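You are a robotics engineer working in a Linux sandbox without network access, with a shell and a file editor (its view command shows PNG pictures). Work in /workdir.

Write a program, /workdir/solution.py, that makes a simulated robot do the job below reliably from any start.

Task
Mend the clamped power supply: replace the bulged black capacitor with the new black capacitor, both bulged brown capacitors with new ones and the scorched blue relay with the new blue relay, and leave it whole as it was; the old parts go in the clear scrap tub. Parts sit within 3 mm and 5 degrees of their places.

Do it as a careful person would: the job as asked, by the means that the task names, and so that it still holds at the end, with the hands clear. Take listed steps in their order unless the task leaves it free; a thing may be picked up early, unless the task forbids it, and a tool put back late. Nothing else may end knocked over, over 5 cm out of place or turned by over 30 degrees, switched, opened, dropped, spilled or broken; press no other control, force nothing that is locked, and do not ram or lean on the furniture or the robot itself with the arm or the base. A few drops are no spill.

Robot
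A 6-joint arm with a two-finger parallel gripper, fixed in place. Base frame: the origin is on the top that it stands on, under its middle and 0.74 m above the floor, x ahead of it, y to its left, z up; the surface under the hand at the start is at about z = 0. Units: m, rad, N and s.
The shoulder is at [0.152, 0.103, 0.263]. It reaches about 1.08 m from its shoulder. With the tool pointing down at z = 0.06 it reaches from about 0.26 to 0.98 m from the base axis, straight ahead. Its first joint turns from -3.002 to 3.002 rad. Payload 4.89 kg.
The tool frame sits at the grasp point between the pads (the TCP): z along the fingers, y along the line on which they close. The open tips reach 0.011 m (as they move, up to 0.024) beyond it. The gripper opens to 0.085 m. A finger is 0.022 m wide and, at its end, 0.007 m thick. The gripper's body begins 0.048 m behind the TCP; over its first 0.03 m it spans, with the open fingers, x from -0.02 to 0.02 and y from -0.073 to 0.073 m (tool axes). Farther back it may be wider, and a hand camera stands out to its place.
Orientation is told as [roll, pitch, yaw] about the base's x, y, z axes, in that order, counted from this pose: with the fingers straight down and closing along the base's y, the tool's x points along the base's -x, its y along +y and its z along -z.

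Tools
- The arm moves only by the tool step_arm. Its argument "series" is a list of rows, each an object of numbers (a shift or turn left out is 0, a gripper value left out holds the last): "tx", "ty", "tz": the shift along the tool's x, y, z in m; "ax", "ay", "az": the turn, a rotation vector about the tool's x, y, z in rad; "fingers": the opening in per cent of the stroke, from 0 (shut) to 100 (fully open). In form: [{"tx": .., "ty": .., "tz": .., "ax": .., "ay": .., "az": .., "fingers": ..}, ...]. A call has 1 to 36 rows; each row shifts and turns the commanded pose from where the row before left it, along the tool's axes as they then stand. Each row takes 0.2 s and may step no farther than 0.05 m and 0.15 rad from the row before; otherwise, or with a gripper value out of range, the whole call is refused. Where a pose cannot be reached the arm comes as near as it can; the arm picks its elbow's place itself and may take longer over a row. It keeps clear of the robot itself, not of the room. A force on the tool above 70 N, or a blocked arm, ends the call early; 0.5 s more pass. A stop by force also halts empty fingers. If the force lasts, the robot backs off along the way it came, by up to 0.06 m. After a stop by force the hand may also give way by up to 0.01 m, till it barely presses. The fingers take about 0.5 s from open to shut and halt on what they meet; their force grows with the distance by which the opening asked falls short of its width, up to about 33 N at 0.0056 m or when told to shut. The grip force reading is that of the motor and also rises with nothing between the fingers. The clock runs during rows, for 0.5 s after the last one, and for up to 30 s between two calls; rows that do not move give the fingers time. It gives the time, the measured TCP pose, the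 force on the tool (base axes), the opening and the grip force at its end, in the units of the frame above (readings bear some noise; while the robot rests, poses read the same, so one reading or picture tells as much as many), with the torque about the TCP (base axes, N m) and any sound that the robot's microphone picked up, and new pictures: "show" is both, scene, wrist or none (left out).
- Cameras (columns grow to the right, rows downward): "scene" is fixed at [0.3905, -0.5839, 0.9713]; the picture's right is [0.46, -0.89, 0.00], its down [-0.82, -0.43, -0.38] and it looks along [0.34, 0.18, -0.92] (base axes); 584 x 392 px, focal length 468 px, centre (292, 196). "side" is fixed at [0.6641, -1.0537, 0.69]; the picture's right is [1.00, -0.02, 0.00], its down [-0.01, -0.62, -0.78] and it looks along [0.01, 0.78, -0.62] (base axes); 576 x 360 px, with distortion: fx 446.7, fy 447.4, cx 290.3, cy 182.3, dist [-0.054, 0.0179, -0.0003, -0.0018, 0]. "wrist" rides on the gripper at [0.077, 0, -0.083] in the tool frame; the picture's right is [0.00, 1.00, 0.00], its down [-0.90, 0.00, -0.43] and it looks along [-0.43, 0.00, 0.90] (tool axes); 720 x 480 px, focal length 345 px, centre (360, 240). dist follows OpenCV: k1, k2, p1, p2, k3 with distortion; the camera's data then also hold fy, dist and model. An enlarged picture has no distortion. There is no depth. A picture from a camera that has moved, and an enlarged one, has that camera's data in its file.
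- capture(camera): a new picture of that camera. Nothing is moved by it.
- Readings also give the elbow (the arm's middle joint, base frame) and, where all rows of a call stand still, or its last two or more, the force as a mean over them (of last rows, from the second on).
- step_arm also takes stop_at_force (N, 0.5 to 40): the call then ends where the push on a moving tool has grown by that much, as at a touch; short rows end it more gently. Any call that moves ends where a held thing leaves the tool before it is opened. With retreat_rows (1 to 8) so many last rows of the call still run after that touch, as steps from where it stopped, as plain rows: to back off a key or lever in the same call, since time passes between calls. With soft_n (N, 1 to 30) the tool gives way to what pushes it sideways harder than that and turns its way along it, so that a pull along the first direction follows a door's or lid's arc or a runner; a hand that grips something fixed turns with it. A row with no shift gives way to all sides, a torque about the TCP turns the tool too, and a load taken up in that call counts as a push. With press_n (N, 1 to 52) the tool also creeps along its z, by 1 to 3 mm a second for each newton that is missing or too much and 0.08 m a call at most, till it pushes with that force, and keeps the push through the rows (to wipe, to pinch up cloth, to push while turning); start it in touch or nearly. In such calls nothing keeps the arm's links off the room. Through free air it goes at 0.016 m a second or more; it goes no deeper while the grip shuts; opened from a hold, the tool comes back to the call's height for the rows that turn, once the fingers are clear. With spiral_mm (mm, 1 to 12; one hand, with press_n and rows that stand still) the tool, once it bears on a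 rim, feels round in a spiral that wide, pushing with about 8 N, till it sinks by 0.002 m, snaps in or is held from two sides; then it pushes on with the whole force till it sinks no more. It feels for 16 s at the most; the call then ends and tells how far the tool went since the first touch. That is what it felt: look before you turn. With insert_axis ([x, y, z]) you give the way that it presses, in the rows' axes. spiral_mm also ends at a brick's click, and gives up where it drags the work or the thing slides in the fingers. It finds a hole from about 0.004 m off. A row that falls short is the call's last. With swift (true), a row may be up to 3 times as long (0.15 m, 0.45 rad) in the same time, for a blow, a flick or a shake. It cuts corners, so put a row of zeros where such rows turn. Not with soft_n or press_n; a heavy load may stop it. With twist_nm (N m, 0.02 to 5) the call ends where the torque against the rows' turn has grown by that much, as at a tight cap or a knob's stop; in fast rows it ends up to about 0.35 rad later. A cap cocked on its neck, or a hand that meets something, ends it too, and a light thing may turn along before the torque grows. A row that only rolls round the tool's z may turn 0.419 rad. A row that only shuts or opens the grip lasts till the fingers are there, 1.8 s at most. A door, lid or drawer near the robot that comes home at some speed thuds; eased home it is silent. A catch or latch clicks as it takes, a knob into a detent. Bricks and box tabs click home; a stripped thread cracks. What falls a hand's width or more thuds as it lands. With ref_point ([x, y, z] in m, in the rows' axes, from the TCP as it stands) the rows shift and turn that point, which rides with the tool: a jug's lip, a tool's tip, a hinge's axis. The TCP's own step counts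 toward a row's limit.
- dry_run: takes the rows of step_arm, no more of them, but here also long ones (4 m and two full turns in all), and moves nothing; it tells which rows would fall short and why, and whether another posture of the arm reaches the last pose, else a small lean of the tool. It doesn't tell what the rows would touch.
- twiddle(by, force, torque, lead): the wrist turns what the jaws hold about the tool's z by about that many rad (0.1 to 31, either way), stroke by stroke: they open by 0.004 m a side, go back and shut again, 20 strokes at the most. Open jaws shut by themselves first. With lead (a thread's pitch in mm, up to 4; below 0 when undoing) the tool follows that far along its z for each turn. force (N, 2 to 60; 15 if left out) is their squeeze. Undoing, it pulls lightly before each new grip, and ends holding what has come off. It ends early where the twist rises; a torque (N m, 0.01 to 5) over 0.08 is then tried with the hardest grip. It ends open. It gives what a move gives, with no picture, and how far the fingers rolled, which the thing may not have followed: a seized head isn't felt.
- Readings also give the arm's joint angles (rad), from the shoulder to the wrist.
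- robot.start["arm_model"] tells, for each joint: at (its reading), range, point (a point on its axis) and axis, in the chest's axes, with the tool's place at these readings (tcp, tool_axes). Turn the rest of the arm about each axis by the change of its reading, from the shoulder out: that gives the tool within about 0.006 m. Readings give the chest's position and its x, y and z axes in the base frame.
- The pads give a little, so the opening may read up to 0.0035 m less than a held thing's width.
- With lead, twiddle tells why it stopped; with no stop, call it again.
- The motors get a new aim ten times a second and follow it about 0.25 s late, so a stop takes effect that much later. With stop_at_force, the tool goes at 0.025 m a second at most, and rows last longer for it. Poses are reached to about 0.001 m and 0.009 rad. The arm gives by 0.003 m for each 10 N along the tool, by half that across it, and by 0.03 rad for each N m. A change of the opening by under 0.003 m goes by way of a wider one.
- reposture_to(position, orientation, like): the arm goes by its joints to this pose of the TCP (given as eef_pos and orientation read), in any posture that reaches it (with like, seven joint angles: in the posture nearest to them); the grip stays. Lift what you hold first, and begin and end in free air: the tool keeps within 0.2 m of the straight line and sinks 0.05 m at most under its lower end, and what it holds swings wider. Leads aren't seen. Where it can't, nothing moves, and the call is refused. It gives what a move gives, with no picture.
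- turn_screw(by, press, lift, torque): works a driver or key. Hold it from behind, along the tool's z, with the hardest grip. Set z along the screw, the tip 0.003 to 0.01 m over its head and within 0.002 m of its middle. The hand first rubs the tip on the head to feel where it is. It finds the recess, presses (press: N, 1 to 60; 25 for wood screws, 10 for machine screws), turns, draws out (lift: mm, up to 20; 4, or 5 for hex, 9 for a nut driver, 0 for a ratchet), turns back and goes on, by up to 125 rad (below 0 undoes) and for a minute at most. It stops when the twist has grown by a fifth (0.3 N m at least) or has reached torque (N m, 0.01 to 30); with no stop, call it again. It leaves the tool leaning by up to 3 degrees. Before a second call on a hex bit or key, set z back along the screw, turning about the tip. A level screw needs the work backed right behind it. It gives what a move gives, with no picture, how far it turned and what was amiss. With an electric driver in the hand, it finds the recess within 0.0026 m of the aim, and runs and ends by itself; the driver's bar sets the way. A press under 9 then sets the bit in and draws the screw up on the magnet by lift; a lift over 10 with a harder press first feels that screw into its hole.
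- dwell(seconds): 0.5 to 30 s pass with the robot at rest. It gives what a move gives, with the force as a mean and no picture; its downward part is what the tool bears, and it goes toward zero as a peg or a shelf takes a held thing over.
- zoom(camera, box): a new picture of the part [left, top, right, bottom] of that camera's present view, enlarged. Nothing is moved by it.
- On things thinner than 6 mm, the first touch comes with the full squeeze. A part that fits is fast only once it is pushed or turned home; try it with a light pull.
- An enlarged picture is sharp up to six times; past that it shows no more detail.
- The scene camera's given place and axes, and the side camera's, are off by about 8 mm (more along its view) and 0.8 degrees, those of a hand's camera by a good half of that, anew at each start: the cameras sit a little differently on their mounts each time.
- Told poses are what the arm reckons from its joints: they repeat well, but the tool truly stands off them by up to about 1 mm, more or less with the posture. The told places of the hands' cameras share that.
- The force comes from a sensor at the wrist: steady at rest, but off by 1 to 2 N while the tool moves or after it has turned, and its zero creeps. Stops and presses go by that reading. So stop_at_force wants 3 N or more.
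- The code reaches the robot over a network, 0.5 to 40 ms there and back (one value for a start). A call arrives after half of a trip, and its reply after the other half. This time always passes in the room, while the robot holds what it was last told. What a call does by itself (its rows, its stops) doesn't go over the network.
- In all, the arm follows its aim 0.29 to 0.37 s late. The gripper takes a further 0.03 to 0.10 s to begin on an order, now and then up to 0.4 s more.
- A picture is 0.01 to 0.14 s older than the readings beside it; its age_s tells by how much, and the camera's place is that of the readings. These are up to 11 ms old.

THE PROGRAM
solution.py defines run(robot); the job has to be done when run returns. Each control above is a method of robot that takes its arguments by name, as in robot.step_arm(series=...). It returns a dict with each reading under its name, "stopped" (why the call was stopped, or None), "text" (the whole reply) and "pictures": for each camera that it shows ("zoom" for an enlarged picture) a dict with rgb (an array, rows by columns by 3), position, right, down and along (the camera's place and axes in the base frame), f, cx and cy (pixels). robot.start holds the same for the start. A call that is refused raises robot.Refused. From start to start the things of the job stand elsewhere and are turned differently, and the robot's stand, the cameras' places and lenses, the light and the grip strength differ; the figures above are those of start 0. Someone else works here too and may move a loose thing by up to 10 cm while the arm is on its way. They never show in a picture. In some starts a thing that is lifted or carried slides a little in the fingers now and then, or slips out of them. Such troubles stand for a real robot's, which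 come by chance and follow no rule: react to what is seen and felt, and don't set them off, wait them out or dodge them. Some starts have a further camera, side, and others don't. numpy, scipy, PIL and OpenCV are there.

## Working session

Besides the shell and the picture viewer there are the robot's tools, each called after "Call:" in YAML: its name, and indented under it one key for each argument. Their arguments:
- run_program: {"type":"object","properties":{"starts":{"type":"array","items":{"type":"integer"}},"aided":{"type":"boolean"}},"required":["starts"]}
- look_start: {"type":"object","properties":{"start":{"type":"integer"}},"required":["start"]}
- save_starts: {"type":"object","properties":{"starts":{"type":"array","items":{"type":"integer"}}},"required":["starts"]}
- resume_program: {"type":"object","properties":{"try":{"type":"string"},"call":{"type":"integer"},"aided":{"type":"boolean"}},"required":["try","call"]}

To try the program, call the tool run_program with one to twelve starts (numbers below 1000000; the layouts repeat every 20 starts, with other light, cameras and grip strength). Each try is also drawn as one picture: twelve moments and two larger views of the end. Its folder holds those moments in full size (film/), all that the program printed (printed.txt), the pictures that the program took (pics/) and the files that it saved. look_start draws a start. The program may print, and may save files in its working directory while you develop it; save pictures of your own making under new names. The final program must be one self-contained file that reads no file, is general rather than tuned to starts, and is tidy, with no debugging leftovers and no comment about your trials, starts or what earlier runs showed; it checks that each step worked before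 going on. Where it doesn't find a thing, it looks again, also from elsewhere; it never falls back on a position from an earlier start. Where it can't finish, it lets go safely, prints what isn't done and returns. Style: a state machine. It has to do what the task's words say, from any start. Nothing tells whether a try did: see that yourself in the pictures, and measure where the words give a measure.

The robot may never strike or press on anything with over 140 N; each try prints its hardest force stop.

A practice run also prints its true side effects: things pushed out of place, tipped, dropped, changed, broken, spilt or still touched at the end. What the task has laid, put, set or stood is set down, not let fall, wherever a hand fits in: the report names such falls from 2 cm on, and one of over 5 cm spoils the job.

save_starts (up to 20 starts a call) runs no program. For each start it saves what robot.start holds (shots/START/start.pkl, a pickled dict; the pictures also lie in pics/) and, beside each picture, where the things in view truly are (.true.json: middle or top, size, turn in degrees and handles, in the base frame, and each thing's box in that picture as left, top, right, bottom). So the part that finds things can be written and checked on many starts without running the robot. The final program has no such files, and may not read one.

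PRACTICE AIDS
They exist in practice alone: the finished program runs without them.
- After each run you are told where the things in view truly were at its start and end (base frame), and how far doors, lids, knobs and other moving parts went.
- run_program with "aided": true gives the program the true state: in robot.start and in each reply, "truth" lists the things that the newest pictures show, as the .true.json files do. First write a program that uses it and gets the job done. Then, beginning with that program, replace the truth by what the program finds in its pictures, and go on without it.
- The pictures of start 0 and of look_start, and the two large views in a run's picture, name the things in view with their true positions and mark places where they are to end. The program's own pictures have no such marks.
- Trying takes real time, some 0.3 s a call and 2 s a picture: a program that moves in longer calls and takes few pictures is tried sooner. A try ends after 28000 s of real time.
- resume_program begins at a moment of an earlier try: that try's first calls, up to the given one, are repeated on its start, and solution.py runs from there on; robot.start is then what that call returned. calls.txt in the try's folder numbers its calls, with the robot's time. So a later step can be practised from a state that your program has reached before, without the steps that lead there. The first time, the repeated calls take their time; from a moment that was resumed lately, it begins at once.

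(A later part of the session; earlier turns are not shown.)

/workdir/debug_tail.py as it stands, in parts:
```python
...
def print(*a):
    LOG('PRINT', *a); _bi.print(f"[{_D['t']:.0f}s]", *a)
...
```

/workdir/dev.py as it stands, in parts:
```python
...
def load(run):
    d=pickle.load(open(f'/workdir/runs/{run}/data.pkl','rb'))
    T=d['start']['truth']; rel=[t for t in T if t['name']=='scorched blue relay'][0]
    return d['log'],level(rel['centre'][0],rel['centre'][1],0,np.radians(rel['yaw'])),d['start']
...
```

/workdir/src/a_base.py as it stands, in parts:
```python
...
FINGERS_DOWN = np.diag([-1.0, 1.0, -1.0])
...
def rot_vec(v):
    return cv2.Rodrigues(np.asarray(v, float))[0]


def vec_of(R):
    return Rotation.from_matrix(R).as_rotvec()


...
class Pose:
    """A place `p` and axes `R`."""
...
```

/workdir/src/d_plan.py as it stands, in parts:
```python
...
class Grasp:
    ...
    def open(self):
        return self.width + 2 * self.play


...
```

```bash
cd /workdir && cat src/f_states.py; cat build.sh; cat debug_tail.py; cat dev.py
```

```text
# ---------------------------------------------------------------------------- the state machine

# Turn and lean of the hand, and the camera's place in the station frame in millimetres.
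CALIBRATION_VIEWS = [(-1.57, -0.6, 10, -10, 210), (0, -0.7, 40, -10, 240), (0, -0.3, -20, -120, 240),
                     (0, 0, -130, 0, 200), (1.57, -0.3, -110, -50, 230), (1.57, 0.1, 130, -110, 220),
                     (2.7, -0.1, 100, -50, 250)]
SURVEY_STOPS = [(-110, -90), (-60, 160), (160, 130), (380, 130), (370, -90), (150, -90)]
# Where the pins are tried after a miss, in millimetres along the tool's x and y.
PROBES = [(0, 0), (0.8, 0), (-0.8, 0), (0, 0.8), (0, -0.8), (1.6, 0), (-1.6, 0)]
SETBACKS = 16


@dataclass
class Job:
    """One place on the board, with the part that is to leave it and the part that has been put in."""
    label: str
    seat: Pose
    old: Part
    new: Part = None


class Mender:
    """Each state is a method that does one step, checks it and returns the next state."""

    def __init__(self, robot):
        self.robot, self.arm = robot, Arm(robot)
        self.eye = Eye(robot, self.arm)
        self.bench = self.planner = None
        self.jobs, self.job, self.part, self.grasp, self.hold = [], None, None, None, None
        self.setbacks = self.restagings = 0

    def run(self):
        state = self.locate
        while state:
            try:
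                LOG('STATE', state.__name__, self.part and self.part.name)
                state = state()
            except (Trouble, self.robot.Refused) as trouble:
                print(f"{state.__name__}: {trouble}")
                self.setbacks += 1
                if state == self.finish:
                    state = None
                else:
                    state = self.recover if self.setbacks <= SETBACKS else self.finish
        self.report()

    # -- states

    def locate(self):
        """Finds the station roughly, in a fixed camera or else with the camera on the hand."""
        self.go(self.arm.pose.at_height(max(self.arm.pose.p[2], 0.33)), width=STROKE)
        for view in self.first_views():
            station, score = find_station(view)
            if score > 0.45:
                self.bench = Bench(station)
                self.planner = Planner(self.arm, self.bench)
                return self.calibrate
        raise Trouble("the power supply is not in sight")

    def calibrate(self):
        """Learns the board's exact place, and the camera's mount, from the labels on the board."""
        bench = self.bench
        view = self.look(bench.station.out([0.05, 0.0, 0.0]), UP, 0.33)
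        station, score = find_flat(STATION, bench.station, [view], 0.05, 4)
        if score < 0.35:
            raise Trouble("the power supply is not where it seemed to be")
        bench.station = station
        labels = station.out(np.c_[LABELS[:, :2] * MM, np.full(len(LABELS), BOARD_Z)])
        views, tools, sightings = [], [], []
        for turn, lean, *place in CALIBRATION_VIEWS:
            axes = hand_axes(station.yaw + turn, lean)
            tool = Pose(station.out(np.array(place) * MM) - axes @ self.eye.mount.p, axes)
            if self.planner.clearance(tool, STROKE, bench.solids()) > 15 * MM:
                self.travel(tool, rest=2)
                views.append(self.eye.snap(around(labels, 15 * MM)))
                tools.append(self.arm.told)
                sightings.append(read_labels(views[-1], station))
        bench.station = self.eye.calibrate(views, tools, sightings, station)
        for label, kind, x, y in SOCKETS:
            seat = bench.seat(kind, x, y)
            self.jobs.append(Job(label, seat, Part(kind, True, "socket", seat)))
            bench.parts += [self.jobs[-1].old, Part(kind, False, "missing", None)]
        return self.survey

    def survey(self):
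        """Looks over the whole bench for the tub, the block, the card and the parts that are missing."""
        bench = self.bench
        stops = bench.station.out(np.c_[SURVEY_STOPS, np.zeros(len(SURVEY_STOPS))] * MM)
        stops = stops + self.setbacks * 0.015 * unit(rot_z(2.4 * self.setbacks)[0]) / (1 + self.setbacks / 4)
        views = [self.look(stop, UP, 0.3, centred=2.0) for stop in stops]
        bench.tub = self.find_furniture(TUB, bench.tub, (250, 163), views, 0.25)
        bench.block = self.find_furniture(BLOCK, bench.block, (250, 18), views, 0.45)
        bench.card = self.find_furniture(CARD, bench.card, (100, 280), views, 0.25)
        places = odd_places(views, bench)
        LOG('places', [np.round(bench.station.into(p)[:2] * 1e3).tolist() for p in places])
        for part in self.parts("loose"):
            if not places or part.kind.solid(part.pose).distance(np.array(places) + 0.012 * UP).min() > 4 * MM:
                part.where = "missing"
        bench.strangers = []
        for place in places[:14]:
            if gaps(self.known_solids(), place + 0.012 * UP) > 6 * MM:
                if not (self.parts("missing") and self.identify(place, 14 * MM)):
                    bench.strangers.append(Solid(Pose(place), [0.015, 0.015, 0.04], 0.015))
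        return self.comb if self.parts("missing") else self.choose

    def comb(self):
        """Looks closely at the board, the tub and the block for a part that is not on the open bench."""
        bench = self.bench
        tiles = [bench.station.out(grid(np.arange(-85, 110, 45), [-10, 38, 86], [0]) * MM)]
        tiles += [frame.out(grid([-45, 0, 45], [-23, 23], [0]) * MM) for frame in (bench.tub, bench.block) if frame]
        tiles += [bench.station.out(grid([-135, 150], [-10, 38, 86], [0]) * MM)]
        last_seen = [part.middle for part in self.parts("missing") if part.pose] or [bench.station.out([0.25, 0, 0])]
        for tile in sorted(np.vstack(tiles), key=lambda tile: np.linalg.norm(tile - last_seen[0])):
            self.identify(bench.ground(tile[None])[0], 26 * MM)
            if not self.parts("missing"):
                return self.choose
        for part in self.parts("missing"):
            part.searches += 1
            if part.old and part.pose and bench.in_tub(part.middle):
                part.where = "tub"
        return self.choose

    def choose(self):
        """Picks the next part to move, in the order of the task."""
        if any(part.searches < 2 for part in self.parts("missing")):
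            return self.survey
        for self.job in self.jobs:
            kind = self.job.old.kind
            strays = [part for part in self.parts("loose") if part.old]
            spares = [part for part in self.parts("loose") if not part.old and part.kind is kind]
            if strays:
                self.part = strays[0]
            elif self.job.new or not spares:
                continue
            elif self.job.old.where == "socket":
                self.part = self.job.old
            else:
                self.part = self.part if self.part in spares else min(spares, key=self.awkwardness)
            return self.take
        return self.inspect

    def take(self):
        """Grips the chosen part, pulls it free and lifts it."""
        part, seated = self.part, self.part.where == "socket"
        direct = self.hover_over(part)
        if not seated:
            self.sight(part, 12 * MM)
            direct = self.hover_over(part)
        self.arm.move(part.pose @ self.grasp.tool, step=5 * MM, rest=1, stop_at_force=7)
        if self.arm.stopped:
            part.where = part.where if seated else "missing"
            raise Trouble(f"the fingers met something beside the {part.name}")
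        if not seated:
            self.centre_on(part)
        planned = part.pose @ self.grasp.tool
        self.arm.grip(0.0)
        if not -5 * MM < self.arm.width - self.grasp.width < 2 * MM:
            part.where = "missing"
            raise Trouble(f"the {part.name} is not between the fingers")
        off = planned.into(self.arm.pose.p) * [1, 0, 1]
        self.hold, part.where = self.grasp.tool @ Pose(off), "hand"
        self.go(self.arm.pose.shifted(14 * MM * UP), step=3.5 * MM)
        LOG('lifted', self.arm.width, self.arm.force, 'pop' in self.arm.reply['text'])
        return self.scrap if part.old else self.insert if direct else self.restage

    def scrap(self):
        """Sets the old part down on the floor of the tub."""
        part, tried = self.part, []
        for attempt in range(6):
            if self.bench.tub is None or attempt and not self.tub_stands():
                self.find_tub()
            pose = self.planner.scrap_place(part, self.hold, self.grasp.width + 2 * SNUG, tried)
            if pose is None:
                raise Trouble("no place in the tub can be reached")
            tool = pose @ self.hold
            self.travel(tool.shifted(0.06 * UP))
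            if not self.tub_stands():
                continue
            early = self.set_down(tool)
            if (early < 9 * MM or attempt > 2 and early < 0.03) and self.tub_stands():
                self.release("tub")
                return self.choose
            tried.append(part.middle)
            self.go(tool.shifted(0.06 * UP))
        raise Trouble("the tub does not take the part")

    def restage(self):
        """Sets the new part down in the open, upright if the hold allows, to take it afresh."""
        part = self.part
        self.restagings += 1
        pose = self.planner.stage(part, self.hold, self.grasp.open)
        if pose is None:
            raise Trouble(f"no place to set the {part.name} down")
        self.travel((pose @ self.hold).shifted(0.03 * UP), rest=2)
        if self.sight_held():
            pose = part.kind.resting(part.kind.levelled(part.pose.R), self.bench.ground(part.middle[None])[0])
            if self.planner.risk(pose @ self.hold, self.grasp.open, self.bench.solids()) is None:
                pose = self.planner.stage(part, self.hold, self.grasp.open) or pose
                self.travel((pose @ self.hold).shifted(0.03 * UP))
            self.go((pose @ self.hold).shifted(0.02 * UP))
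        if self.set_down(pose @ self.hold) > 9 * MM:
            self.bench.strangers.append(part.kind.solid(pose))
            raise Trouble("something lies where the part was to stand")
        self.release("loose")
        part.pose = part.kind.resting(pose.R, self.bench.ground(part.middle[None])[0])
        if self.restagings > 12:
            return self.finish
        return self.choose

    def insert(self):
        """Presses the new part into its socket until it clicks."""
        part, job = self.part, self.job
        probes = iter(PROBES)
        self.travel((job.seat @ self.hold).shifted(HOVER * UP), rest=2)
        seat = self.sight_socket()
        for attempt in range(len(PROBES) + 3):
            tool = seat @ self.hold
            if tool.R[2, 2] > -0.88 or self.planner.risk(tool, self.grasp.width + 2 * SNUG, self.bench.solids()) is None:
                return self.restage
            probe = next(probes, None)
            if probe is None:
                break
            tool = tool.shifted(rot_z(tool.yaw) @ [*probe, 0] * MM)
            if self.press(tool):
                self.release("socket", SNUG)
                part.pose, job.new = job.seat, part
                return self.check
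            self.go(tool.shifted(12 * MM * UP), rest=2)
            before = self.hold
            if self.sight_held() and np.linalg.norm(part.kind.hull(self.hold.inv()) - part.kind.hull(before.inv()), axis=1).max() > MM:
                probes = iter(PROBES)
        print(f"insert: the {part.name} does not go into {job.label}")
        self.setbacks += 3
        return self.restage

    def check(self):
        """Sees that the part just put in sits in its place."""
        self.verify(self.job, [self.eye.snap(around(self.part.kind.hull(self.part.pose), 8 * MM))])
        return self.choose

    def inspect(self):
        """Looks at the whole row of new parts once more."""
        done = [job for job in self.jobs if job.new]
        for job in done:
            middle = job.new.middle
            self.verify(job, [self.look(middle, self.bench.station.R @ [-0.3, -0.5, 1], 0.2, 0.03)])
        return self.finish if all(job.new for job in done) else self.choose

    def recover(self):
        """Gets the hand clear after a setback, and goes on from what is known."""
        if not self.jobs:
            return self.locate
        if self.hold:
            self.go(self.arm.pose.shifted(0.02 * UP))
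            return self.scrap if self.part.old and self.setbacks % 3 else self.restage
        if self.grasp and self.arm.width < self.grasp.open:
            self.arm.grip(self.grasp.open)
        self.rise()
        return self.choose if self.bench.tub and self.setbacks % 3 else self.survey

    def finish(self):
        """Sets down what is still held, and takes the hand clear of the work."""
        if self.hold:
            pose = self.planner.stage(self.part, self.hold, self.grasp.open)
            try:
                if pose:
                    self.travel((pose @ self.hold).shifted(0.03 * UP))
            finally:
                if self.hold:
                    self.arm.move(self.arm.pose.at_height(0.01), step=3 * MM, stop_at_force=4)
                    self.release("loose")
        self.rise()
        if self.planner:
            self.travel(self.planner.home, STROKE)

    def report(self):
        left = [] if self.jobs else ["the power supply was not found, so nothing was replaced"]
        for job in self.jobs:
            if job.old.where != "tub":
                left.append(f"the {job.old.name} of {job.label} is not in the tub")
            if job.new is None:
                left.append(f"{job.label} has no new {job.old.kind.name}")
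        print("Not done: " + "; ".join(left) + "." if left else "The power supply is mended.")

    # -- knowledge

    def parts(self, where):
        return [part for part in self.bench.parts if part.where == where]

    def known_solids(self):
        return [part.kind.solid(part.pose) for part in self.parts("socket") + self.parts("loose")] + [self.planner.foot]

    def awkwardness(self, part):
        grasp, direct = self.planner.grasp(part, self.job.seat)
        return (grasp is None) + (not direct) + np.linalg.norm(part.middle - self.job.seat.p)

    # -- looking

    def first_views(self):
        """Pictures that may show the station: from the fixed cameras, then from a sweep of the hand."""
        fixed = [name for name in self.robot.start["pictures"] if name != "wrist"]
        for bearing in (None, 0.0, -0.7, 0.7, -1.4, 1.4):
            if bearing is not None:
                place = self.arm.kinematics.foot + rot_z(bearing) @ [0.45, 0, 0]
                self.go(Pose(place, hand_axes(bearing)).at_height(0.38), rest=2)
            yield self.eye.snap()
            for name in fixed:
                height, width = self.robot.start["pictures"][name]["rgb"].shape[:2]
                yield View(self.robot.zoom(camera=name, box=[0, 0, width, height])["pictures"]["zoom"])
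< truncated lines 312-330 >
...4), (self.bench.station @ Pose([*np.array(usual) * MM, 0]), 0.17, 32)):
            if guess:
                pose, score = find_flat(shape, guess, views, span, turn)
                LOG('furniture', usual, np.round(self.bench.station.into(pose.p) * 1e3), round(np.degrees(pose.yaw - self.bench.station.yaw)), round(score, 2))
                if score > least * (1.5 if guess is last else 1):
                    return pose
        return None

    def find_tub(self):
        bench = self.bench
        views = [self.look(bench.station.out([x, y, 0]), UP, 0.33) for x, y in ((0.2, 0.14), (0.33, 0.12))]
        bench.tub = self.find_furniture(TUB, bench.tub, (250, 163), views, 0.2)
        if bench.tub is None:
            raise Trouble("the tub is not in sight")

    def tub_stands(self):
        """Whether the tub is still where it was last seen."""
        pose, score = find_flat(TUB, self.bench.tub, [self.snap_past_load()], 9 * MM, 3)
        off = np.linalg.norm(pose.p - self.bench.tub.p)
        LOG('tub', round(score, 2), round(off * 1e3, 1))
        return score > 0.2 and off < 5 * MM

    def identify(self, place, span):
        """Looks closely at a place, and notes the missing part that rests there, if one does."""
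        bench, middle, size = self.bench, place + 0.018 * UP, span + 0.025
        kinds = list(dict.fromkeys(part.kind for part in self.parts("missing")))
        side = rot_z(self.arm.kinematics.bearing(place))[:, 1]
        side = side * np.sign(side @ (self.arm.pose.p - place) + 1e-9)
        views = [self.look(middle, UP + 0.35 * way * side, 0.2, size) for way in (1, -1)]
        found = recognise(views, place, span, kinds, bench, 0.4)
        if found and found[1].R[2, 2] < 0.9:
            kind, pose = found
            along = pose.R[:, 2] if abs(pose.R[2, 2]) < 0.9 else np.cross(side, UP)
            views += [self.look(kind.middle(pose), UP + 0.9 * way * along, 0.2, 0.035) for way in (1, -1)]
            found = recognise(views, bench.ground(kind.middle(pose)[None])[0], 6 * MM, [kind], bench, 0.4)
        if not found or found[0].whole.score(found[1], views) < SEEN:
            return False
        return self.note(*found, spoilt(*found, views))

    def note(self, kind, pose, old):
        """Enters a part that has been found as the missing one that it is."""
        matches = [part for part in self.parts("missing") if part.kind is kind and old in (None, part.old)]
        if not matches:
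            return False
        part = matches[0]
        part.pose, part.searches = pose, 0
        part.where = "tub" if part.old and self.bench.in_tub(part.middle) else "loose"
        LOG('found', part.name, part.where, part)
        return True

    def sight(self, part, span):
        """Measures a loose part from where the hand is."""
        views = [self.eye.snap(around(part.kind.hull(part.pose), span))]
        pose = follow(part.kind, part.pose, views, span, self.bench)
        if pose is None or spoilt(part.kind, pose, views) not in (None, part.old):
            part.where = "missing"
            raise Trouble(f"the {part.name} is no longer there")
        part.pose = pose
        LOG('sighted', part)

    def sight_held(self, view=None):
        """Measures how the part sits in the fingers; returns whether it could be seen."""
        part, tool = self.part, self.arm.pose
        view = view or self.eye.snap(around(part.kind.hull(part.pose), 8 * MM))
        pose = follow_held(part.kind, self.arm.pose @ self.hold.inv(), view, self.arm.pose.R)
        if pose:
            part.pose, self.hold = pose, pose.inv() @ self.arm.pose
            LOG('held', part)
        return pose is not None

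    def sight_socket(self):
        """Measures the held part and its socket in one picture, and returns the seat as it is seen."""
        kind, seat = self.part.kind, self.job.seat
        socket = seat.shifted(-kind.height * UP)
        view = self.eye.snap(np.vstack([around(kind.hull(self.part.pose), 6 * MM), around(socket.p, 12 * MM)]))
        self.sight_held(view)
        view.hide(around(kind.hull(self.part.pose), MM))
        seen = kind.socket.fit(socket, [view], [MM, MM, 1e-5, 1e-4, 1e-4, 0.002], [MM, 0.6 * MM, 0.4 * MM])
        LOG('socket', socket.into(seen.p) * 1e3, round(kind.socket.score(seen, [view]), 2), kind.socket.evidence(seen, [view]))
        return seen.shifted(kind.height * UP) if kind.socket.evidence(seen, [view]) > 5 else seat

    def verify(self, job, views):
        """Takes a part for loose again if the pictures show that it does not sit in its place."""
        part, kind = job.new, job.new.kind
        pose = polish(kind, job.seat, views, [3 * MM, 3 * MM, 3 * MM, 0.05, 0.05, 0.2])
        off = np.linalg.norm(kind.hull(pose) - kind.hull(job.seat), axis=1).max()
        LOG('verify', job.label, job.seat.into(pose.p) * 1e3, np.degrees(vec_of(job.seat.R.T @ pose.R)), round(kind.whole.score(pose, views), 2))
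        if kind.whole.score(pose, views) < 0.35:
            job.new, part.where = None, "missing"
        elif off > 2.5 * MM:
            job.new, part.where, part.pose = None, "loose", pose

    # -- moving

    def load(self):
        """The outline of what the hand holds, in the tool frame."""
        return self.part.kind.hull(self.hold.inv()) if self.hold else None

    def go(self, *goals, **options):
        """A move that should meet nothing."""
        self.arm.move(*goals, **options)
        self.feel_load()
        if self.arm.stopped:
            raise Trouble(f"the hand was stopped: {self.arm.stopped}")
        if np.linalg.norm(self.arm.pose.p - goals[-1].p) > 8 * MM:
            raise Trouble("the hand fell short")

    def feel_load(self):
        """Follows the held part, and notices if it has left the fingers."""
        if self.hold:
            self.part.pose = self.arm.pose @ self.hold.inv()
            if self.arm.width < self.grasp.width - 6 * MM or "left the tool" in (self.arm.stopped or ""):
                self.hold, self.part.where = None, "missing"
                raise Trouble(f"the {self.part.name} slipped out")

    def travel(self, goal, width=None, rest=0):
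        path = self.planner.route(goal, max(width or 0, self.arm.width), self.bench.solids(), self.load())
        self.go(*path, width=width, rest=rest)

    def rise(self):
        if self.arm.pose.p[2] < 0.11:
            self.arm.move(self.arm.pose.at_height(0.11), step=0.02)

    def hover_over(self, part):
        """Chooses the grasp and goes above it; returns whether the part can go straight into its socket."""
        grasp, direct = self.planner.grasp(part, self.job.seat)
        if grasp is None:
            part.where = "missing" if part.where == "loose" else part.where
            raise Trouble(f"the fingers cannot get at the {part.name}")
        self.grasp = grasp
        LOG('grasp', round(grasp.width * 1e3), round(grasp.play * 1e3), round(np.degrees(grasp.lean)), direct, grasp.tool.p * 1e3)
        self.travel((part.pose @ grasp.tool).shifted(HOVER * UP), grasp.open, rest=2)
        return direct

    def centre_on(self, part):
        """With the fingers beside the part, makes sure that it is still there and centres on it."""
        before = part.pose
        self.sight(part, 4 * MM)
        shift = part.middle - part.kind.middle(before)
        LOG('centre', shift * 1e3)
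        if np.linalg.norm(shift) > 3 * MM:
            raise Trouble(f"the {part.name} has moved")
        tool = (before @ self.grasp.tool).shifted(shift * [1, 1, 0])
        self.grasp.tool = part.pose.inv() @ tool
        if np.linalg.norm(tool.p - self.arm.pose.p) > 0.5 * MM:
            self.go(tool)

    def set_down(self, tool):
        """Lowers the held part until it touches; returns how far above `tool` that was."""
        self.arm.move(tool.shifted(12 * MM * UP), step=4 * MM, stop_at_force=5)
        self.feel_load()
        if not self.arm.stopped:
            self.arm.move(tool.shifted(-7 * MM * UP), step=1.2 * MM, stop_at_force=4)
            self.feel_load()
        LOG('set down', (self.arm.pose.p - tool.p) * 1e3, self.arm.force, bool(self.arm.stopped))
        return self.arm.pose.p[2] - tool.p[2]

    def release(self, where, play=None):
        """Opens the fingers a little, and lifts them off the part."""
        self.part.where, self.hold = where, None
        self.arm.grip(self.grasp.width + 2 * (play or (SNUG if where == "tub" else self.grasp.play)))
        self.go(self.arm.pose.shifted(HOVER * UP), step=0.012, rest=2)

    def press(self, tool):
        """Lowers the pins onto the socket and, if they enter, presses them home at the pose `tool`."""
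        above = tool.shifted(9 * MM * UP)
        if vec_of(self.arm.pose.R.T @ tool.R) @ vec_of(self.arm.pose.R.T @ tool.R) > 0.02 ** 2:
            self.go(tool.at_height(self.arm.pose.p[2]))
        for _ in range(2):
            self.arm.move(above, step=4 * MM, rest=1, stop_at_force=5)
            self.feel_load()
            if self.arm.stopped:
                return False
        rest = self.arm.force[2]
        LOG('aim', (self.arm.pose.p - above.p) * 1e3, vec_of(self.arm.pose.R @ above.R.T) * 1e3)
        for force, depth in ((7, 2 * MM), (9, 5 * MM)):
            self.arm.move(tool.shifted(-depth * UP), step=MM, stop_at_force=force)
            self.feel_load()
            left, clicked = self.arm.pose.p[2] - tool.p[2], "snap" in self.arm.reply["text"]
            LOG('press', round(left * 1e3, 2), self.arm.force, clicked, bool(self.arm.stopped))
            if clicked or left > 4.5 * MM:
                break
        if self.arm.force[2] - rest > 5:
            self.go(self.arm.pose.shifted(0.25 * MM * (self.arm.force[2] - rest - 2) * UP))
        return clicked or left < MM


def run(robot):
    Mender(robot).run()
#!/bin/bash
# build.sh debug|final
cd /workdir
if [ "$1" = final ]; then cat src/*.py | grep -v '^ *LOG(' > solution.py; else cat src/*.py debug_tail.py $2 > solution.py; fi
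python -c "import ast;ast.parse(open('solution.py').read())"; wc -l solution.py


import pickle as _pk, time as _time, traceback as _tb, builtins as _bi
np.set_printoptions(suppress=True, precision=2, linewidth=200)
_D = dict(lines=[], calls=[], truth={}, m=None, t=0, npic=0, all=[])
def _fmt(a):
    if isinstance(a, Part):
        m = _D['m']; S = m.bench.station
        out = f"{np.round(S.into(a.middle)*1e3,1)} ax{np.round(a.pose.R[:,2]@S.R,3).tolist()} yaw{np.degrees(wrap(a.pose.yaw-S.yaw)):.1f}"
        c = a.pose.out(-a.kind.length/2*UP)
        T = [t for t in _D['all'] if 'centre' in t and a.kind.name in t['name']]
        if T:
            t = min(T, key=lambda t: np.linalg.norm(t['centre']-c))
            out += f" TRUE {t['name'][:4]} d{np.round((c-t['centre'])*1e3,1)} dyaw{np.degrees(wrap(a.pose.yaw-np.radians(t['yaw']))):.1f} tilt{t['tilt']}"
        return out
    return str(a)
def LOG(*a):
    _D['lines'].append(f"[{_D['t']:.0f}s c{len(_D['calls'])} p{_D['npic']}] " + ' '.join(map(_fmt, a)))
def print(*a):
    LOG('PRINT', *a); _bi.print(f"[{_D['t']:.0f}s]", *a)
class _Spy:
    def __init__(s, robot): s.r = robot; s.start = robot.start; s.Refused = robot.Refused
    def __getattr__(s, name):
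        def call(**k):
            o = getattr(s.r, name)(**k)
            rec = dict(o); rec['pictures'] = {c: {**p, 'rgb': cv2.imencode('.png', np.ascontiguousarray(p['rgb']))[1]} for c, p in (o.get('pictures') or {}).items()}
            _D['npic'] += len(rec['pictures']); _D['t'] = o.get('time_s', _D['t'])
            if o.get('truth'): _D['all'] = o['truth']
            _D['calls'].append((name, k, rec))
            if 'heard' in o['text']: LOG('heard', [l for l in o['text'].split('\n') if 'heard' in l])
            if o.get('stopped') and 'as much as was asked' not in o['stopped']: LOG('stopped', o['stopped'][:150])
            return o
        return call
_rec = []
def _wrap(name):
    f = globals()[name]
    def g(*a, **k):
        r = f(*a, **k)
        _rec.append((name, len(_D['calls']), _pack(a), _pack(r)))
        return r
    globals()[name] = g
def _pack(a):
    if isinstance(a, View): return ('V', a.index, a.pose.p, a.pose.R, cv2.imencode('.png', a.mask.astype(np.uint8))[1])
    if isinstance(a, Pose): return ('P', a.p, a.R)
    if isinstance(a, Kind): return ('K', a.name)
    if isinstance(a, Shape): return ('S', [k for k, v in globals().items() if v is a][0])
    if isinstance(a, Bench): return ('B', _pack([a.station, a.tub, a.block, a.card]), [(p.kind.name, p.old, p.where, _pack(p.pose)) for p in a.parts])
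    if isinstance(a, (list, tuple)): return [_pack(x) for x in a]
    return a
_init = View.__init__
def _vinit(self, *a, **k):
    _init(self, *a, **k); self.index = len(_D['calls']) - 1
View.__init__ = _vinit
for _n in ('recognise', 'follow', 'follow_held', 'odd_places', 'find_flat', 'solve_mount'): _wrap(_n)
def run(robot):
    t0 = _time.time()
    m = _D['m'] = Mender(_Spy(robot))
    try:
        m.run()
    except Exception:
        print(_tb.format_exc()[-900:])
    _bi.print('robot s', _D['t'], 'calls', len(_D['calls']), 'pics', _D['npic'], 'cpu', round(_time.process_time()), 'real', round(_time.time() - t0))
    open('log.txt', 'w').write('\n'.join(_D['lines']) + '\n')
    _pk.dump(dict(calls=_D['calls'], rec=_rec, start=dict(robot.start), corr=_pack(m.eye.correction), mount=_pack(m.eye.mount), bench=m.bench and _pack(m.bench)), open('data.pkl', 'wb'))
import pickle, glob, time, sys, json
import numpy as np, cv2
DEBUG={}
VERB=[0]
def LOG(*a):
    if VERB[0]: print(*a)
BOARD_Z=0.030
for f in sorted(glob.glob('/workdir/src/[a-w]_*.py')): exec(compile(open(f).read(),f,'exec'))
def load(run):
    d=pickle.load(open(f'/workdir/runs/{run}/data.pkl','rb'))
    T=d['start']['truth']; rel=[t for t in T if t['name']=='scorched blue relay'][0]
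    return d['log'],level(rel['centre'][0],rel['centre'][1],0,np.radians(rel['yaw'])),d['start']
def fmask(v):
    m=np.ones((480,720),np.float32)
    for s in (1,-1):
        cv2.fillPoly(m,[np.array([(360-s*x,y) for x,y in [(112,290),(170,290),(290,410),(370,410),(370,490),(160,490),(110,370)]],np.int32)],0)
    v.mask=m; return v
def save(n,rgb): cv2.imwrite(f'/workdir/pics/{n}.png',np.ascontiguousarray(rgb[...,::-1]) if rgb.ndim==3 else rgb)
np.set_printoptions(suppress=True,linewidth=160,precision=4)
def overlay(v,shape,pose,reach=None,k=1,gain=1.0):
    im=cv2.resize(np.clip(v.rgb*gain,0,255).astype(np.uint8),None,fx=k,fy=k,interpolation=cv2.INTER_CUBIC)
    P,A,c,w=shape.trace(pose,v)
    for q,s in zip(v.pixels(P),v.sees(P)): cv2.circle(im,tuple(int(x) for x in np.clip((q+0.5)*k-0.5,-9,9999)*16),16,(0,255,0) if s else (255,0,0),-1,cv2.LINE_AA,4)
    return im
def tile(ims,cols,w=None):
    if w: ims=[cv2.resize(i,(w,w*2//3),interpolation=cv2.INTER_AREA) for i in ims]
    ims=list(ims)
    while len(ims)%cols: ims.append(ims[0]*0)
    return np.vstack([np.hstack(ims[i:i+cols]) for i in range(0,len(ims),cols)])
```

```bash
cd /workdir && sed -n 308,334p src/f_states.py; grep -v ' hyp ' runs/008_start0/log.txt | grep -E 'aim|press|held|socket|verify|heard' | cut -c1-200
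```

```text
            yield self.eye.snap()
            for name in fixed:
                height, width = self.robot.start["pictures"][name]["rgb"].shape[:2]
                yield View(self.robot.zoom(camera=name, box=[0, 0, width, height])["pictures"]["zoom"])

    def look(self, target, toward, distance, size=None, centred=0.3):
        """Takes the camera to where it sees `target`; the picture is enlarged to `size` around it."""
        width = self.arm.width if self.hold else STROKE
        tool = self.planner.viewpoint(target, toward, distance, self.eye.mount, width, self.load(), centred)
        if tool is None:
            raise Trouble("the camera cannot get there")
        self.travel(tool, None if self.hold else STROKE, rest=2)
        return self.snap_past_load(None if size is None else around(target, size))

    def snap_past_load(self, points=None):
        view = self.eye.snap(points)
        if self.hold:
            view.hide(around(self.part.kind.hull(self.part.pose), 2 * MM))
        return view

    def find_furniture(self, shape, last, usual, views, least):
        """The pose of the tub, the block or the card; it is sought widely if it is not where it was."""
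        for guess, span, turn in ((last, 0.012, 4), (self.bench.station @ Pose([*np.array(usual) * MM, 0]), 0.17, 32)):
            if guess:
                pose, score = find_flat(shape, guess, views, span, turn)
                LOG('furniture', usual, np.round(self.bench.station.into(pose.p) * 1e3), round(np.degrees(pose.yaw - self.bench.station.yaw)), round(score, 2))
                if score > least * (1.5 if guess is last else 1):
[168s c103 p49] heard ['heard: pop']
[199s c120 p54] held [-54.4   9.5  93.2] ax[0.001, 0.005, 1.0] yaw-0.1 TRUE new  d[0.5 0.3 0.3] dyaw-0.1 tilt0
[199s c120 p54] socket [0.12 0.21 0.  ] 0.95 68.05291082442122
[203s c122 p54] aim [ 0.29  0.63 -0.42] [-2.55  4.   -0.02]
[206s c123 p54] press 3.38 [ 0.7 -0.5 -0.4] False True
[208s c124 p54] heard ['heard: snap']
[208s c124 p54] press 1.48 [ 1.7 -0.2 -5.1] True True
[212s c127 p55] verify C1 [-0.43  0.05  1.34] [ 0.07  0.05 -0.12] 0.89
[220s c131 p55] heard ['heard: pop']
[252s c148 p60] held [47.5  4.3 90.7] ax[0.002, -0.003, 1.0] yaw0.8 TRUE new  d[0.9 0.6 0.9] dyaw0.9 tilt0
[252s c148 p60] socket [0.04 0.29 0.  ] 0.97 70.02852920595976
[257s c150 p60] aim [0.22 0.39 0.04] [-1.08 -2.5  -0.43]
[258s c151 p60] press 7.24 [-1.6  2.1 -0.1] False True
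[259s c153 p61] held [48.1  3.7 57.6] ax[0.001, -0.001, 1.0] yaw0.2 TRUE new  d[ 1.  -0.2  0.8] dyaw1.3 tilt0
[262s c155 p61] aim [-0.01  0.57  0.35] [-5.52 -3.56 -4.99]
[264s c156 p61] press 6.65 [-1.   0.8 -1.3] False True
[265s c158 p62] held [48.2  5.  57.9] ax[-0.002, 0.003, 1.0] yaw0.6 TRUE new  d[0.9 0.6 1. ] dyaw0.7 tilt1
[267s c160 p62] aim [-0.65  0.42  0.  ] [ 3.95 -0.   -2.78]
[270s c161 p62] press 5.9 [0.  0.6 0.2] False True
[271s c163 p63] held [45.4  3.6 57.2] ax[-0.007, -0.002, 1.0] yaw0.3 TRUE new  d[0.9 0.5 1.3] dyaw1.3 tilt1
[273s c165 p63] aim [ 0.32 -0.06 -0.04] [-1.76 -0.07 -0.33]
[275s c166 p63] press 6.26 [-0.7 -1.1  0.6] False True
[276s c168 p64] held [46.2  6.7 56.3] ax[-0.002, 0.001, 1.0] yaw-0.3 TRUE new  d[0.7 0.2 0.4] dyaw0.8 tilt1
[279s c170 p64] aim [-0.13 -0.28 -0.8 ] [10.42 -3.19  3.77]
[281s c171 p64] press 5.8 [-0.2  1.3  0.8] False True
[282s c173 p65] held [47.7  2.6 57.1] ax[0.002, 0.004, 1.0] yaw-0.1 TRUE new  d[0.8 0.2 1.2] dyaw0.9 tilt1
[285s c175 p65] aim [ 0.26 -0.82 -0.42] [ 1.73 -3.21  6.47]
[287s c176 p65] press 6.48 [-1.9  0.8 -0.5] False True
[288s c178 p66] held [50.5  4.2 57.8] ax[-0.004, 0.002, 1.0] yaw-1.0 TRUE new  d[1.  0.3 0.9] dyaw0.0 tilt1
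[290s c180 p66] aim [-0.37  0.15 -0.18] [-4.06 -1.68  1.04]
[292s c181 p66] press 6.52 [ 3.7 -1.5 -1.1] False True
[294s c183 p67] held [44.2  3.6 57.2] ax[0.006, -0.002, 1.0] yaw0.7 TRUE new  d[0.1 0.4 0.4] dyaw0.7 tilt1
[297s c185 p68] held [  49.2 -190.    51.9] ax[-0.004, 0.004, 1.0] yaw-0.3 TRUE new  d[ 0.9 -0.2  1.1] dyaw0.7 tilt1
[318s c200 p71] held [45.9  3.9 90.6] ax[0.003, 0.0, 1.0] yaw-0.1 TRUE new  d[0.5 0.3 0.7] dyaw-0.0 tilt1
[318s c200 p71] socket [-0.1   0.05 -0.  ] 0.97 69.66585039946996
[322s c202 p71] aim [ 0.92 -0.79  0.29] [ 3.16  3.2  -1.15]
[323s c203 p71] press 7.29 [-1.2  0.7 -0.3] False True
[325s c205 p72] held [47.1  4.1 57.8] ax[-0.002, 0.003, 1.0] yaw-0.0 TRUE new  d[ 0.5 -0.3  0.9] dyaw0.0 tilt0
[327s c207 p72] aim [ 0.29 -0.11 -0.25] [-0.32 -7.26  0.31]
[329s c208 p72] press 6.05 [-0.4 -0.2  0.8] False True
[330s c210 p73] held [47.9  4.7 57.1] ax[0.002, 0.003, 1.0] yaw0.0 TRUE new  d[0.5 0.5 1.3] dyaw0.1 tilt1
[333s c212 p73] aim [-0.61 -0.5  -0.36] [ 3.83 -4.03 -0.17]
[335s c213 p73] press 3.64 [ 0.4 -0.7  0. ] False True
[338s c214 p73] heard ['heard: snap']
[338s c214 p73] press 0.74 [-0.1 -0.5  0.3] True True
[340s c217 p74] verify C7 [-0.29 -0.04  0.76] [-0.11  0.03 -0.1 ] 0.87
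[348s c221 p74] heard ['heard: pop']
[382s c238 p79] held [79.1  4.3 89.8] ax[-0.0, 0.004, 1.0] yaw0.4 TRUE new  d[0.3 0.2 0.9] dyaw0.4 tilt0
[382s c238 p79] socket [-0.18  0.09 -0.  ] 0.97 69.4792731721028
[386s c240 p79] aim [-0.04 -0.06 -0.2 ] [ 2.32 -5.29 -2.8 ]
[389s c241 p79] press 5.0 [-0.4  0.2 -0.1] False True
[390s c243 p80] held [80.2  4.4 57.1] ax[-0.004, 0.005, 1.0] yaw0.0 TRUE new  d[0.1 0.5 1.2] dyaw0.1 tilt0
[392s c245 p80] aim [-0.3  -0.11 -0.18] [ 4.23 -3.05  0.65]
[394s c246 p80] press 6.52 [-0.6  0.8  0.6] False True
[395s c248 p81] held [81.3  4.3 56.8] ax[0.002, 0.005, 1.0] yaw-0.1 TRUE new  d[0.8 0.7 0.9] dyaw-0.1 tilt1
[398s c250 p81] aim [-0.28 -0.25 -0.44] [ 0.64 -3.81 -2.47]
[400s c251 p81] press 3.76 [ 0.6 -1.3  0.4] False True
[403s c252 p81] heard ['heard: snap']
[403s c252 p81] press 0.76 [ 0.  -0.3  0.5] True True
[406s c255 p82] verify C8 [-0.39 -0.    0.71] [ 0.04 -0.02 -0.09] 0.9
[413s c259 p82] heard ['heard: pop']
[440s c275 p87] held [ 0.1 -0.2 87.7] ax[0.019, 0.0, 1.0] yaw0.1 TRUE new  d[ 0.1 -0.1  0.3] dyaw0.2 tilt1
[440s c275 p87] socket [0.03 0.04 0.  ] 0.97 66.34686430291653
[444s c277 p87] aim [ 0.08 -0.37  0.58] [0.22 7.48 1.75]
[447s c278 p87] heard ['heard: snap']
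[447s c278 p87] press 0.78 [ 0.6  0.6 -0.7] True True
[450s c281 p88] verify RL1 [-0.05 -0.05  0.57] [0.14 0.28 0.04] 0.97
[453s c283 p89] verify C1 [ 0.11 -0.06  1.34] [0.21 0.11 0.04] 0.91
[455s c285 p90] verify C7 [ 0.08 -0.21  0.67] [0.15 0.17 0.06] 0.83
[457s c287 p91] verify C8 [-0.09 -0.15  0.57] [0.15 0.05 0.09] 0.82
[459s c289 p92] verify RL1 [0.23 0.28 0.1 ] [-0.07  0.63  0.37] 0.99
```

```bash
cd /workdir && cat > t10.py <<'E'
from dev import *
run=sys.argv[1]; a,b=int(sys.argv[2]),int(sys.argv[3])
d=pickle.load(open(f'runs/{run}/data.pkl','rb'))
def P(r): return Pose(r["eef_pos"], Rotation.from_euler("xyz", r["orientation"]).as_matrix() @ FINGERS_DOWN)
last=P(d['start'])
np.set_printoptions(precision=2,suppress=True,linewidth=200)
for i,(n,k,r) in enumerate(d['calls']):
    if 'eef_pos' not in r: continue
    now=P(r)
    if n=='step_arm' and a<=i+1<=b:
        c=last
        for row in k['series']:
            c=c@Pose([row.get(x,0) for x in('tx','ty','tz')],rot_vec(np.array([row.get(x,0.) for x in('ax','ay','az')],float)))
        print(i+1,len(k['series']),'cmd',(c.p-last.p)*1e3,vec_of(c.R@last.R.T)*1e3,'err',(now.p-c.p)*1e3,vec_of(now.R@c.R.T)*1e3,'S' if r['stopped'] else '',k.get('stop_at_force',''))
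    last=now
print(d['calls'][150][2]['text'])
print(d['calls'][149][2].keys())
E
python t10.py 008_start0 143 183
```

```text
144 1 cmd [0.53 0.25 0.27] [-0.08  0.14 -5.7 ] err [0.37 0.25 0.63] [ 0.08 -0.14 -2.3 ]  
145 1 cmd [0. 0. 0.] [0. 0. 0.] err [ 0.  -0.1 -0.1] [0. 0. 0.]  
146 4 cmd [ 0.  0. 14.] [0. 0. 0.] err [ 0.1  0.1 -0.2] [0. 0. 0.]  
147 25 cmd [-38.17 110.46  55.16] [    0.26    -0.44 -2597.44] err [ 0.57 -0.36  0.14] [ 2.28  3.72 -1.56]  
149 11 cmd [ -0.32   0.31 -36.74] [ -3.57   0.6  -14.56] err [ 0.12  0.39 -0.06] [-1.08 -2.5  -0.43]  5
150 2 cmd [-0.12 -0.39  0.06] [1.08 2.5  0.43] err [0.22 0.39 0.04] [-1.08 -2.5  -0.43]  5
151 12 cmd [ -0.22  -0.39 -11.04] [1.08 2.5  0.43] err [0.12 0.19 9.24] [1.85 0.41 0.56] S 7
152 3 cmd [-0.12 -0.19  4.76] [-1.85 -0.41 -0.56] err [ 0.52 -0.61  0.44] [1.85 0.41 0.56]  
154 2 cmd [ 0.31  0.73 -3.65] [-1.54 -0.32 -4.01] err [-0.71 -0.03  0.45] [1.54 0.32 4.01]  5
155 2 cmd [ 0.71  0.03 -0.45] [-1.54 -0.32 -4.01] err [-0.01  0.57  0.35] [-5.52 -3.56 -4.99]  5
156 12 cmd [  0.01  -0.57 -11.35] [5.52 3.56 4.99] err [-0.91  0.17  8.65] [-3.77  1.22 -4.98] S 7
157 3 cmd [ 0.91 -0.17  5.35] [ 3.77 -1.22  4.98] err [ 0.59 -0.13  0.95] [-3.77  1.21  4.02]  
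159 3 cmd [-2.05  0.68 -3.9 ] [  3.59  -1.12 -11.24] err [ 0.85 -0.18 -0.1 ] [ 3.95 -0.   -2.78]  5
160 2 cmd [-0.85  0.18  0.1 ] [-3.95  0.    2.78] err [-0.65  0.42  0.  ] [ 3.95 -0.   -2.78]  5
161 12 cmd [  0.65  -0.42 -11.  ] [-3.95  0.    2.78] err [ 0.75 -0.58  7.9 ] [ 3.95  0.   -0.78] S 7
162 3 cmd [-0.75  0.58  6.1 ] [-3.95 -0.    0.78] err [-1.05  0.32  0.  ] [-3.34 -6.07 -0.77]  
164 2 cmd [ 2.18 -0.04 -3.16] [ 3.23  6.22 -4.67] err [ 0.32 -0.16  0.06] [0.25 6.93 4.69]  5
165 2 cmd [-0.32  0.16 -0.06] [-0.25 -6.93 -4.69] err [ 0.32 -0.06 -0.04] [-1.76 -0.07 -0.33]  5
166 11 cmd [ -0.32   0.06 -10.96] [1.76 0.07 0.33] err [-0.58 -0.46  8.26] [-3.45  0.99  1.68] S 7
167 3 cmd [0.58 0.46 5.74] [ 3.45 -0.99 -1.68] err [ 0.72  1.34 -0.24] [-1.76 -0.07 -1.33]  
169 3 cmd [-1.57 -3.02 -2.3 ] [1.89 0.27 5.17] err [-0.23  0.02  0.3 ] [-1.89 -0.27 -5.17]  5
170 2 cmd [ 0.23 -0.02 -0.3 ] [1.89 0.27 5.17] err [-0.13 -0.28 -0.8 ] [10.42 -3.19  3.77]  5
171 11 cmd [  0.13   0.28 -10.2 ] [-10.42   3.19  -3.77] err [0.37 0.62 7.8 ] [7.09 4.75 5.8 ] S 7
172 3 cmd [-0.37 -0.62  6.2 ] [-7.09 -4.75 -5.8 ] err [-0.33 -0.78 -0.1 ] [-2.32 -4.72 -6.18]  
174 2 cmd [ 2.04  0.82 -3.08] [ 1.55 -4.74  2.56] err [-0.04  0.18 -0.22] [-1.55  4.74 -2.56]  5
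175 2 cmd [ 0.04 -0.18  0.22] [ 1.55 -4.74  2.56] err [ 0.26 -0.82 -0.42] [ 1.73 -3.21  6.47]  5
176 11 cmd [ -0.26   0.82 -10.58] [-1.73  3.21 -6.47] err [-1.44  0.78  8.48] [4.37 1.03 4.46] S 7
177 3 cmd [ 1.44 -0.78  5.52] [-4.37 -1.03 -4.46] err [ 0.96 -1.52  0.68] [-4.43 -1.71 -5.57]  
179 3 cmd [-3.73  3.35 -3.82] [ 4.08  1.64 17.96] err [ 0.53  0.65 -0.08] [-4.06 -1.68  1.04]  5
180 2 cmd [-0.53 -0.65  0.08] [ 4.06  1.68 -1.04] err [-0.37  0.15 -0.18] [-4.06 -1.68  1.04]  5
181 11 cmd [  0.37  -0.15 -10.82] [ 4.06  1.68 -1.04] err [ 1.03 -0.95  8.52] [ 2.1  -3.08  1.08] S 7
182 3 cmd [-1.03  0.95  5.48] [-2.1   3.08 -1.08] err [-0.87  0.55  0.22] [5.74 2.9  1.06]  
time_s: 258.1
eef_pos: [0.5931, -0.3154, 0.0663]
orientation: [-0.002, 0.004, -0.543]
wrist_force: [-1.6, 2.1, -0.1]
ft_torque: [0.11, 0.03, 0.0]
gripper_width: 0.0215
grasp_force: 32.7
joint angles: [-0.752, 0.63, 0.0, 1.803, 2.429, 1.573, -0.208]
elbow: [0.2479, -0.166, 0.6061]
joints allow a turn about the tool's z of: [3.142, -2.793]
chest position: [0.0001, -0.0001, 0.263]
chest axes: [[1.0, 0.0, 0.0], [0.0, 1.0, 0.0], [0.0, 0.0, 1.0]]
stopped in row 5: the force on the tool changed by as much as was asked; the commanded pose now lies on the row's line, as far along as the tool got
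dict_keys(['stopped', 'text', 'time_s', 'eef_pos', 'orientation', 'wrist_force', 'ft_torque', 'gripper_width', 'grasp_force', 'joint angles', 'elbow', "joints allow a turn about the tool's z of", 'chest position', 'chest axes', 'truth', 'pictures'])
```

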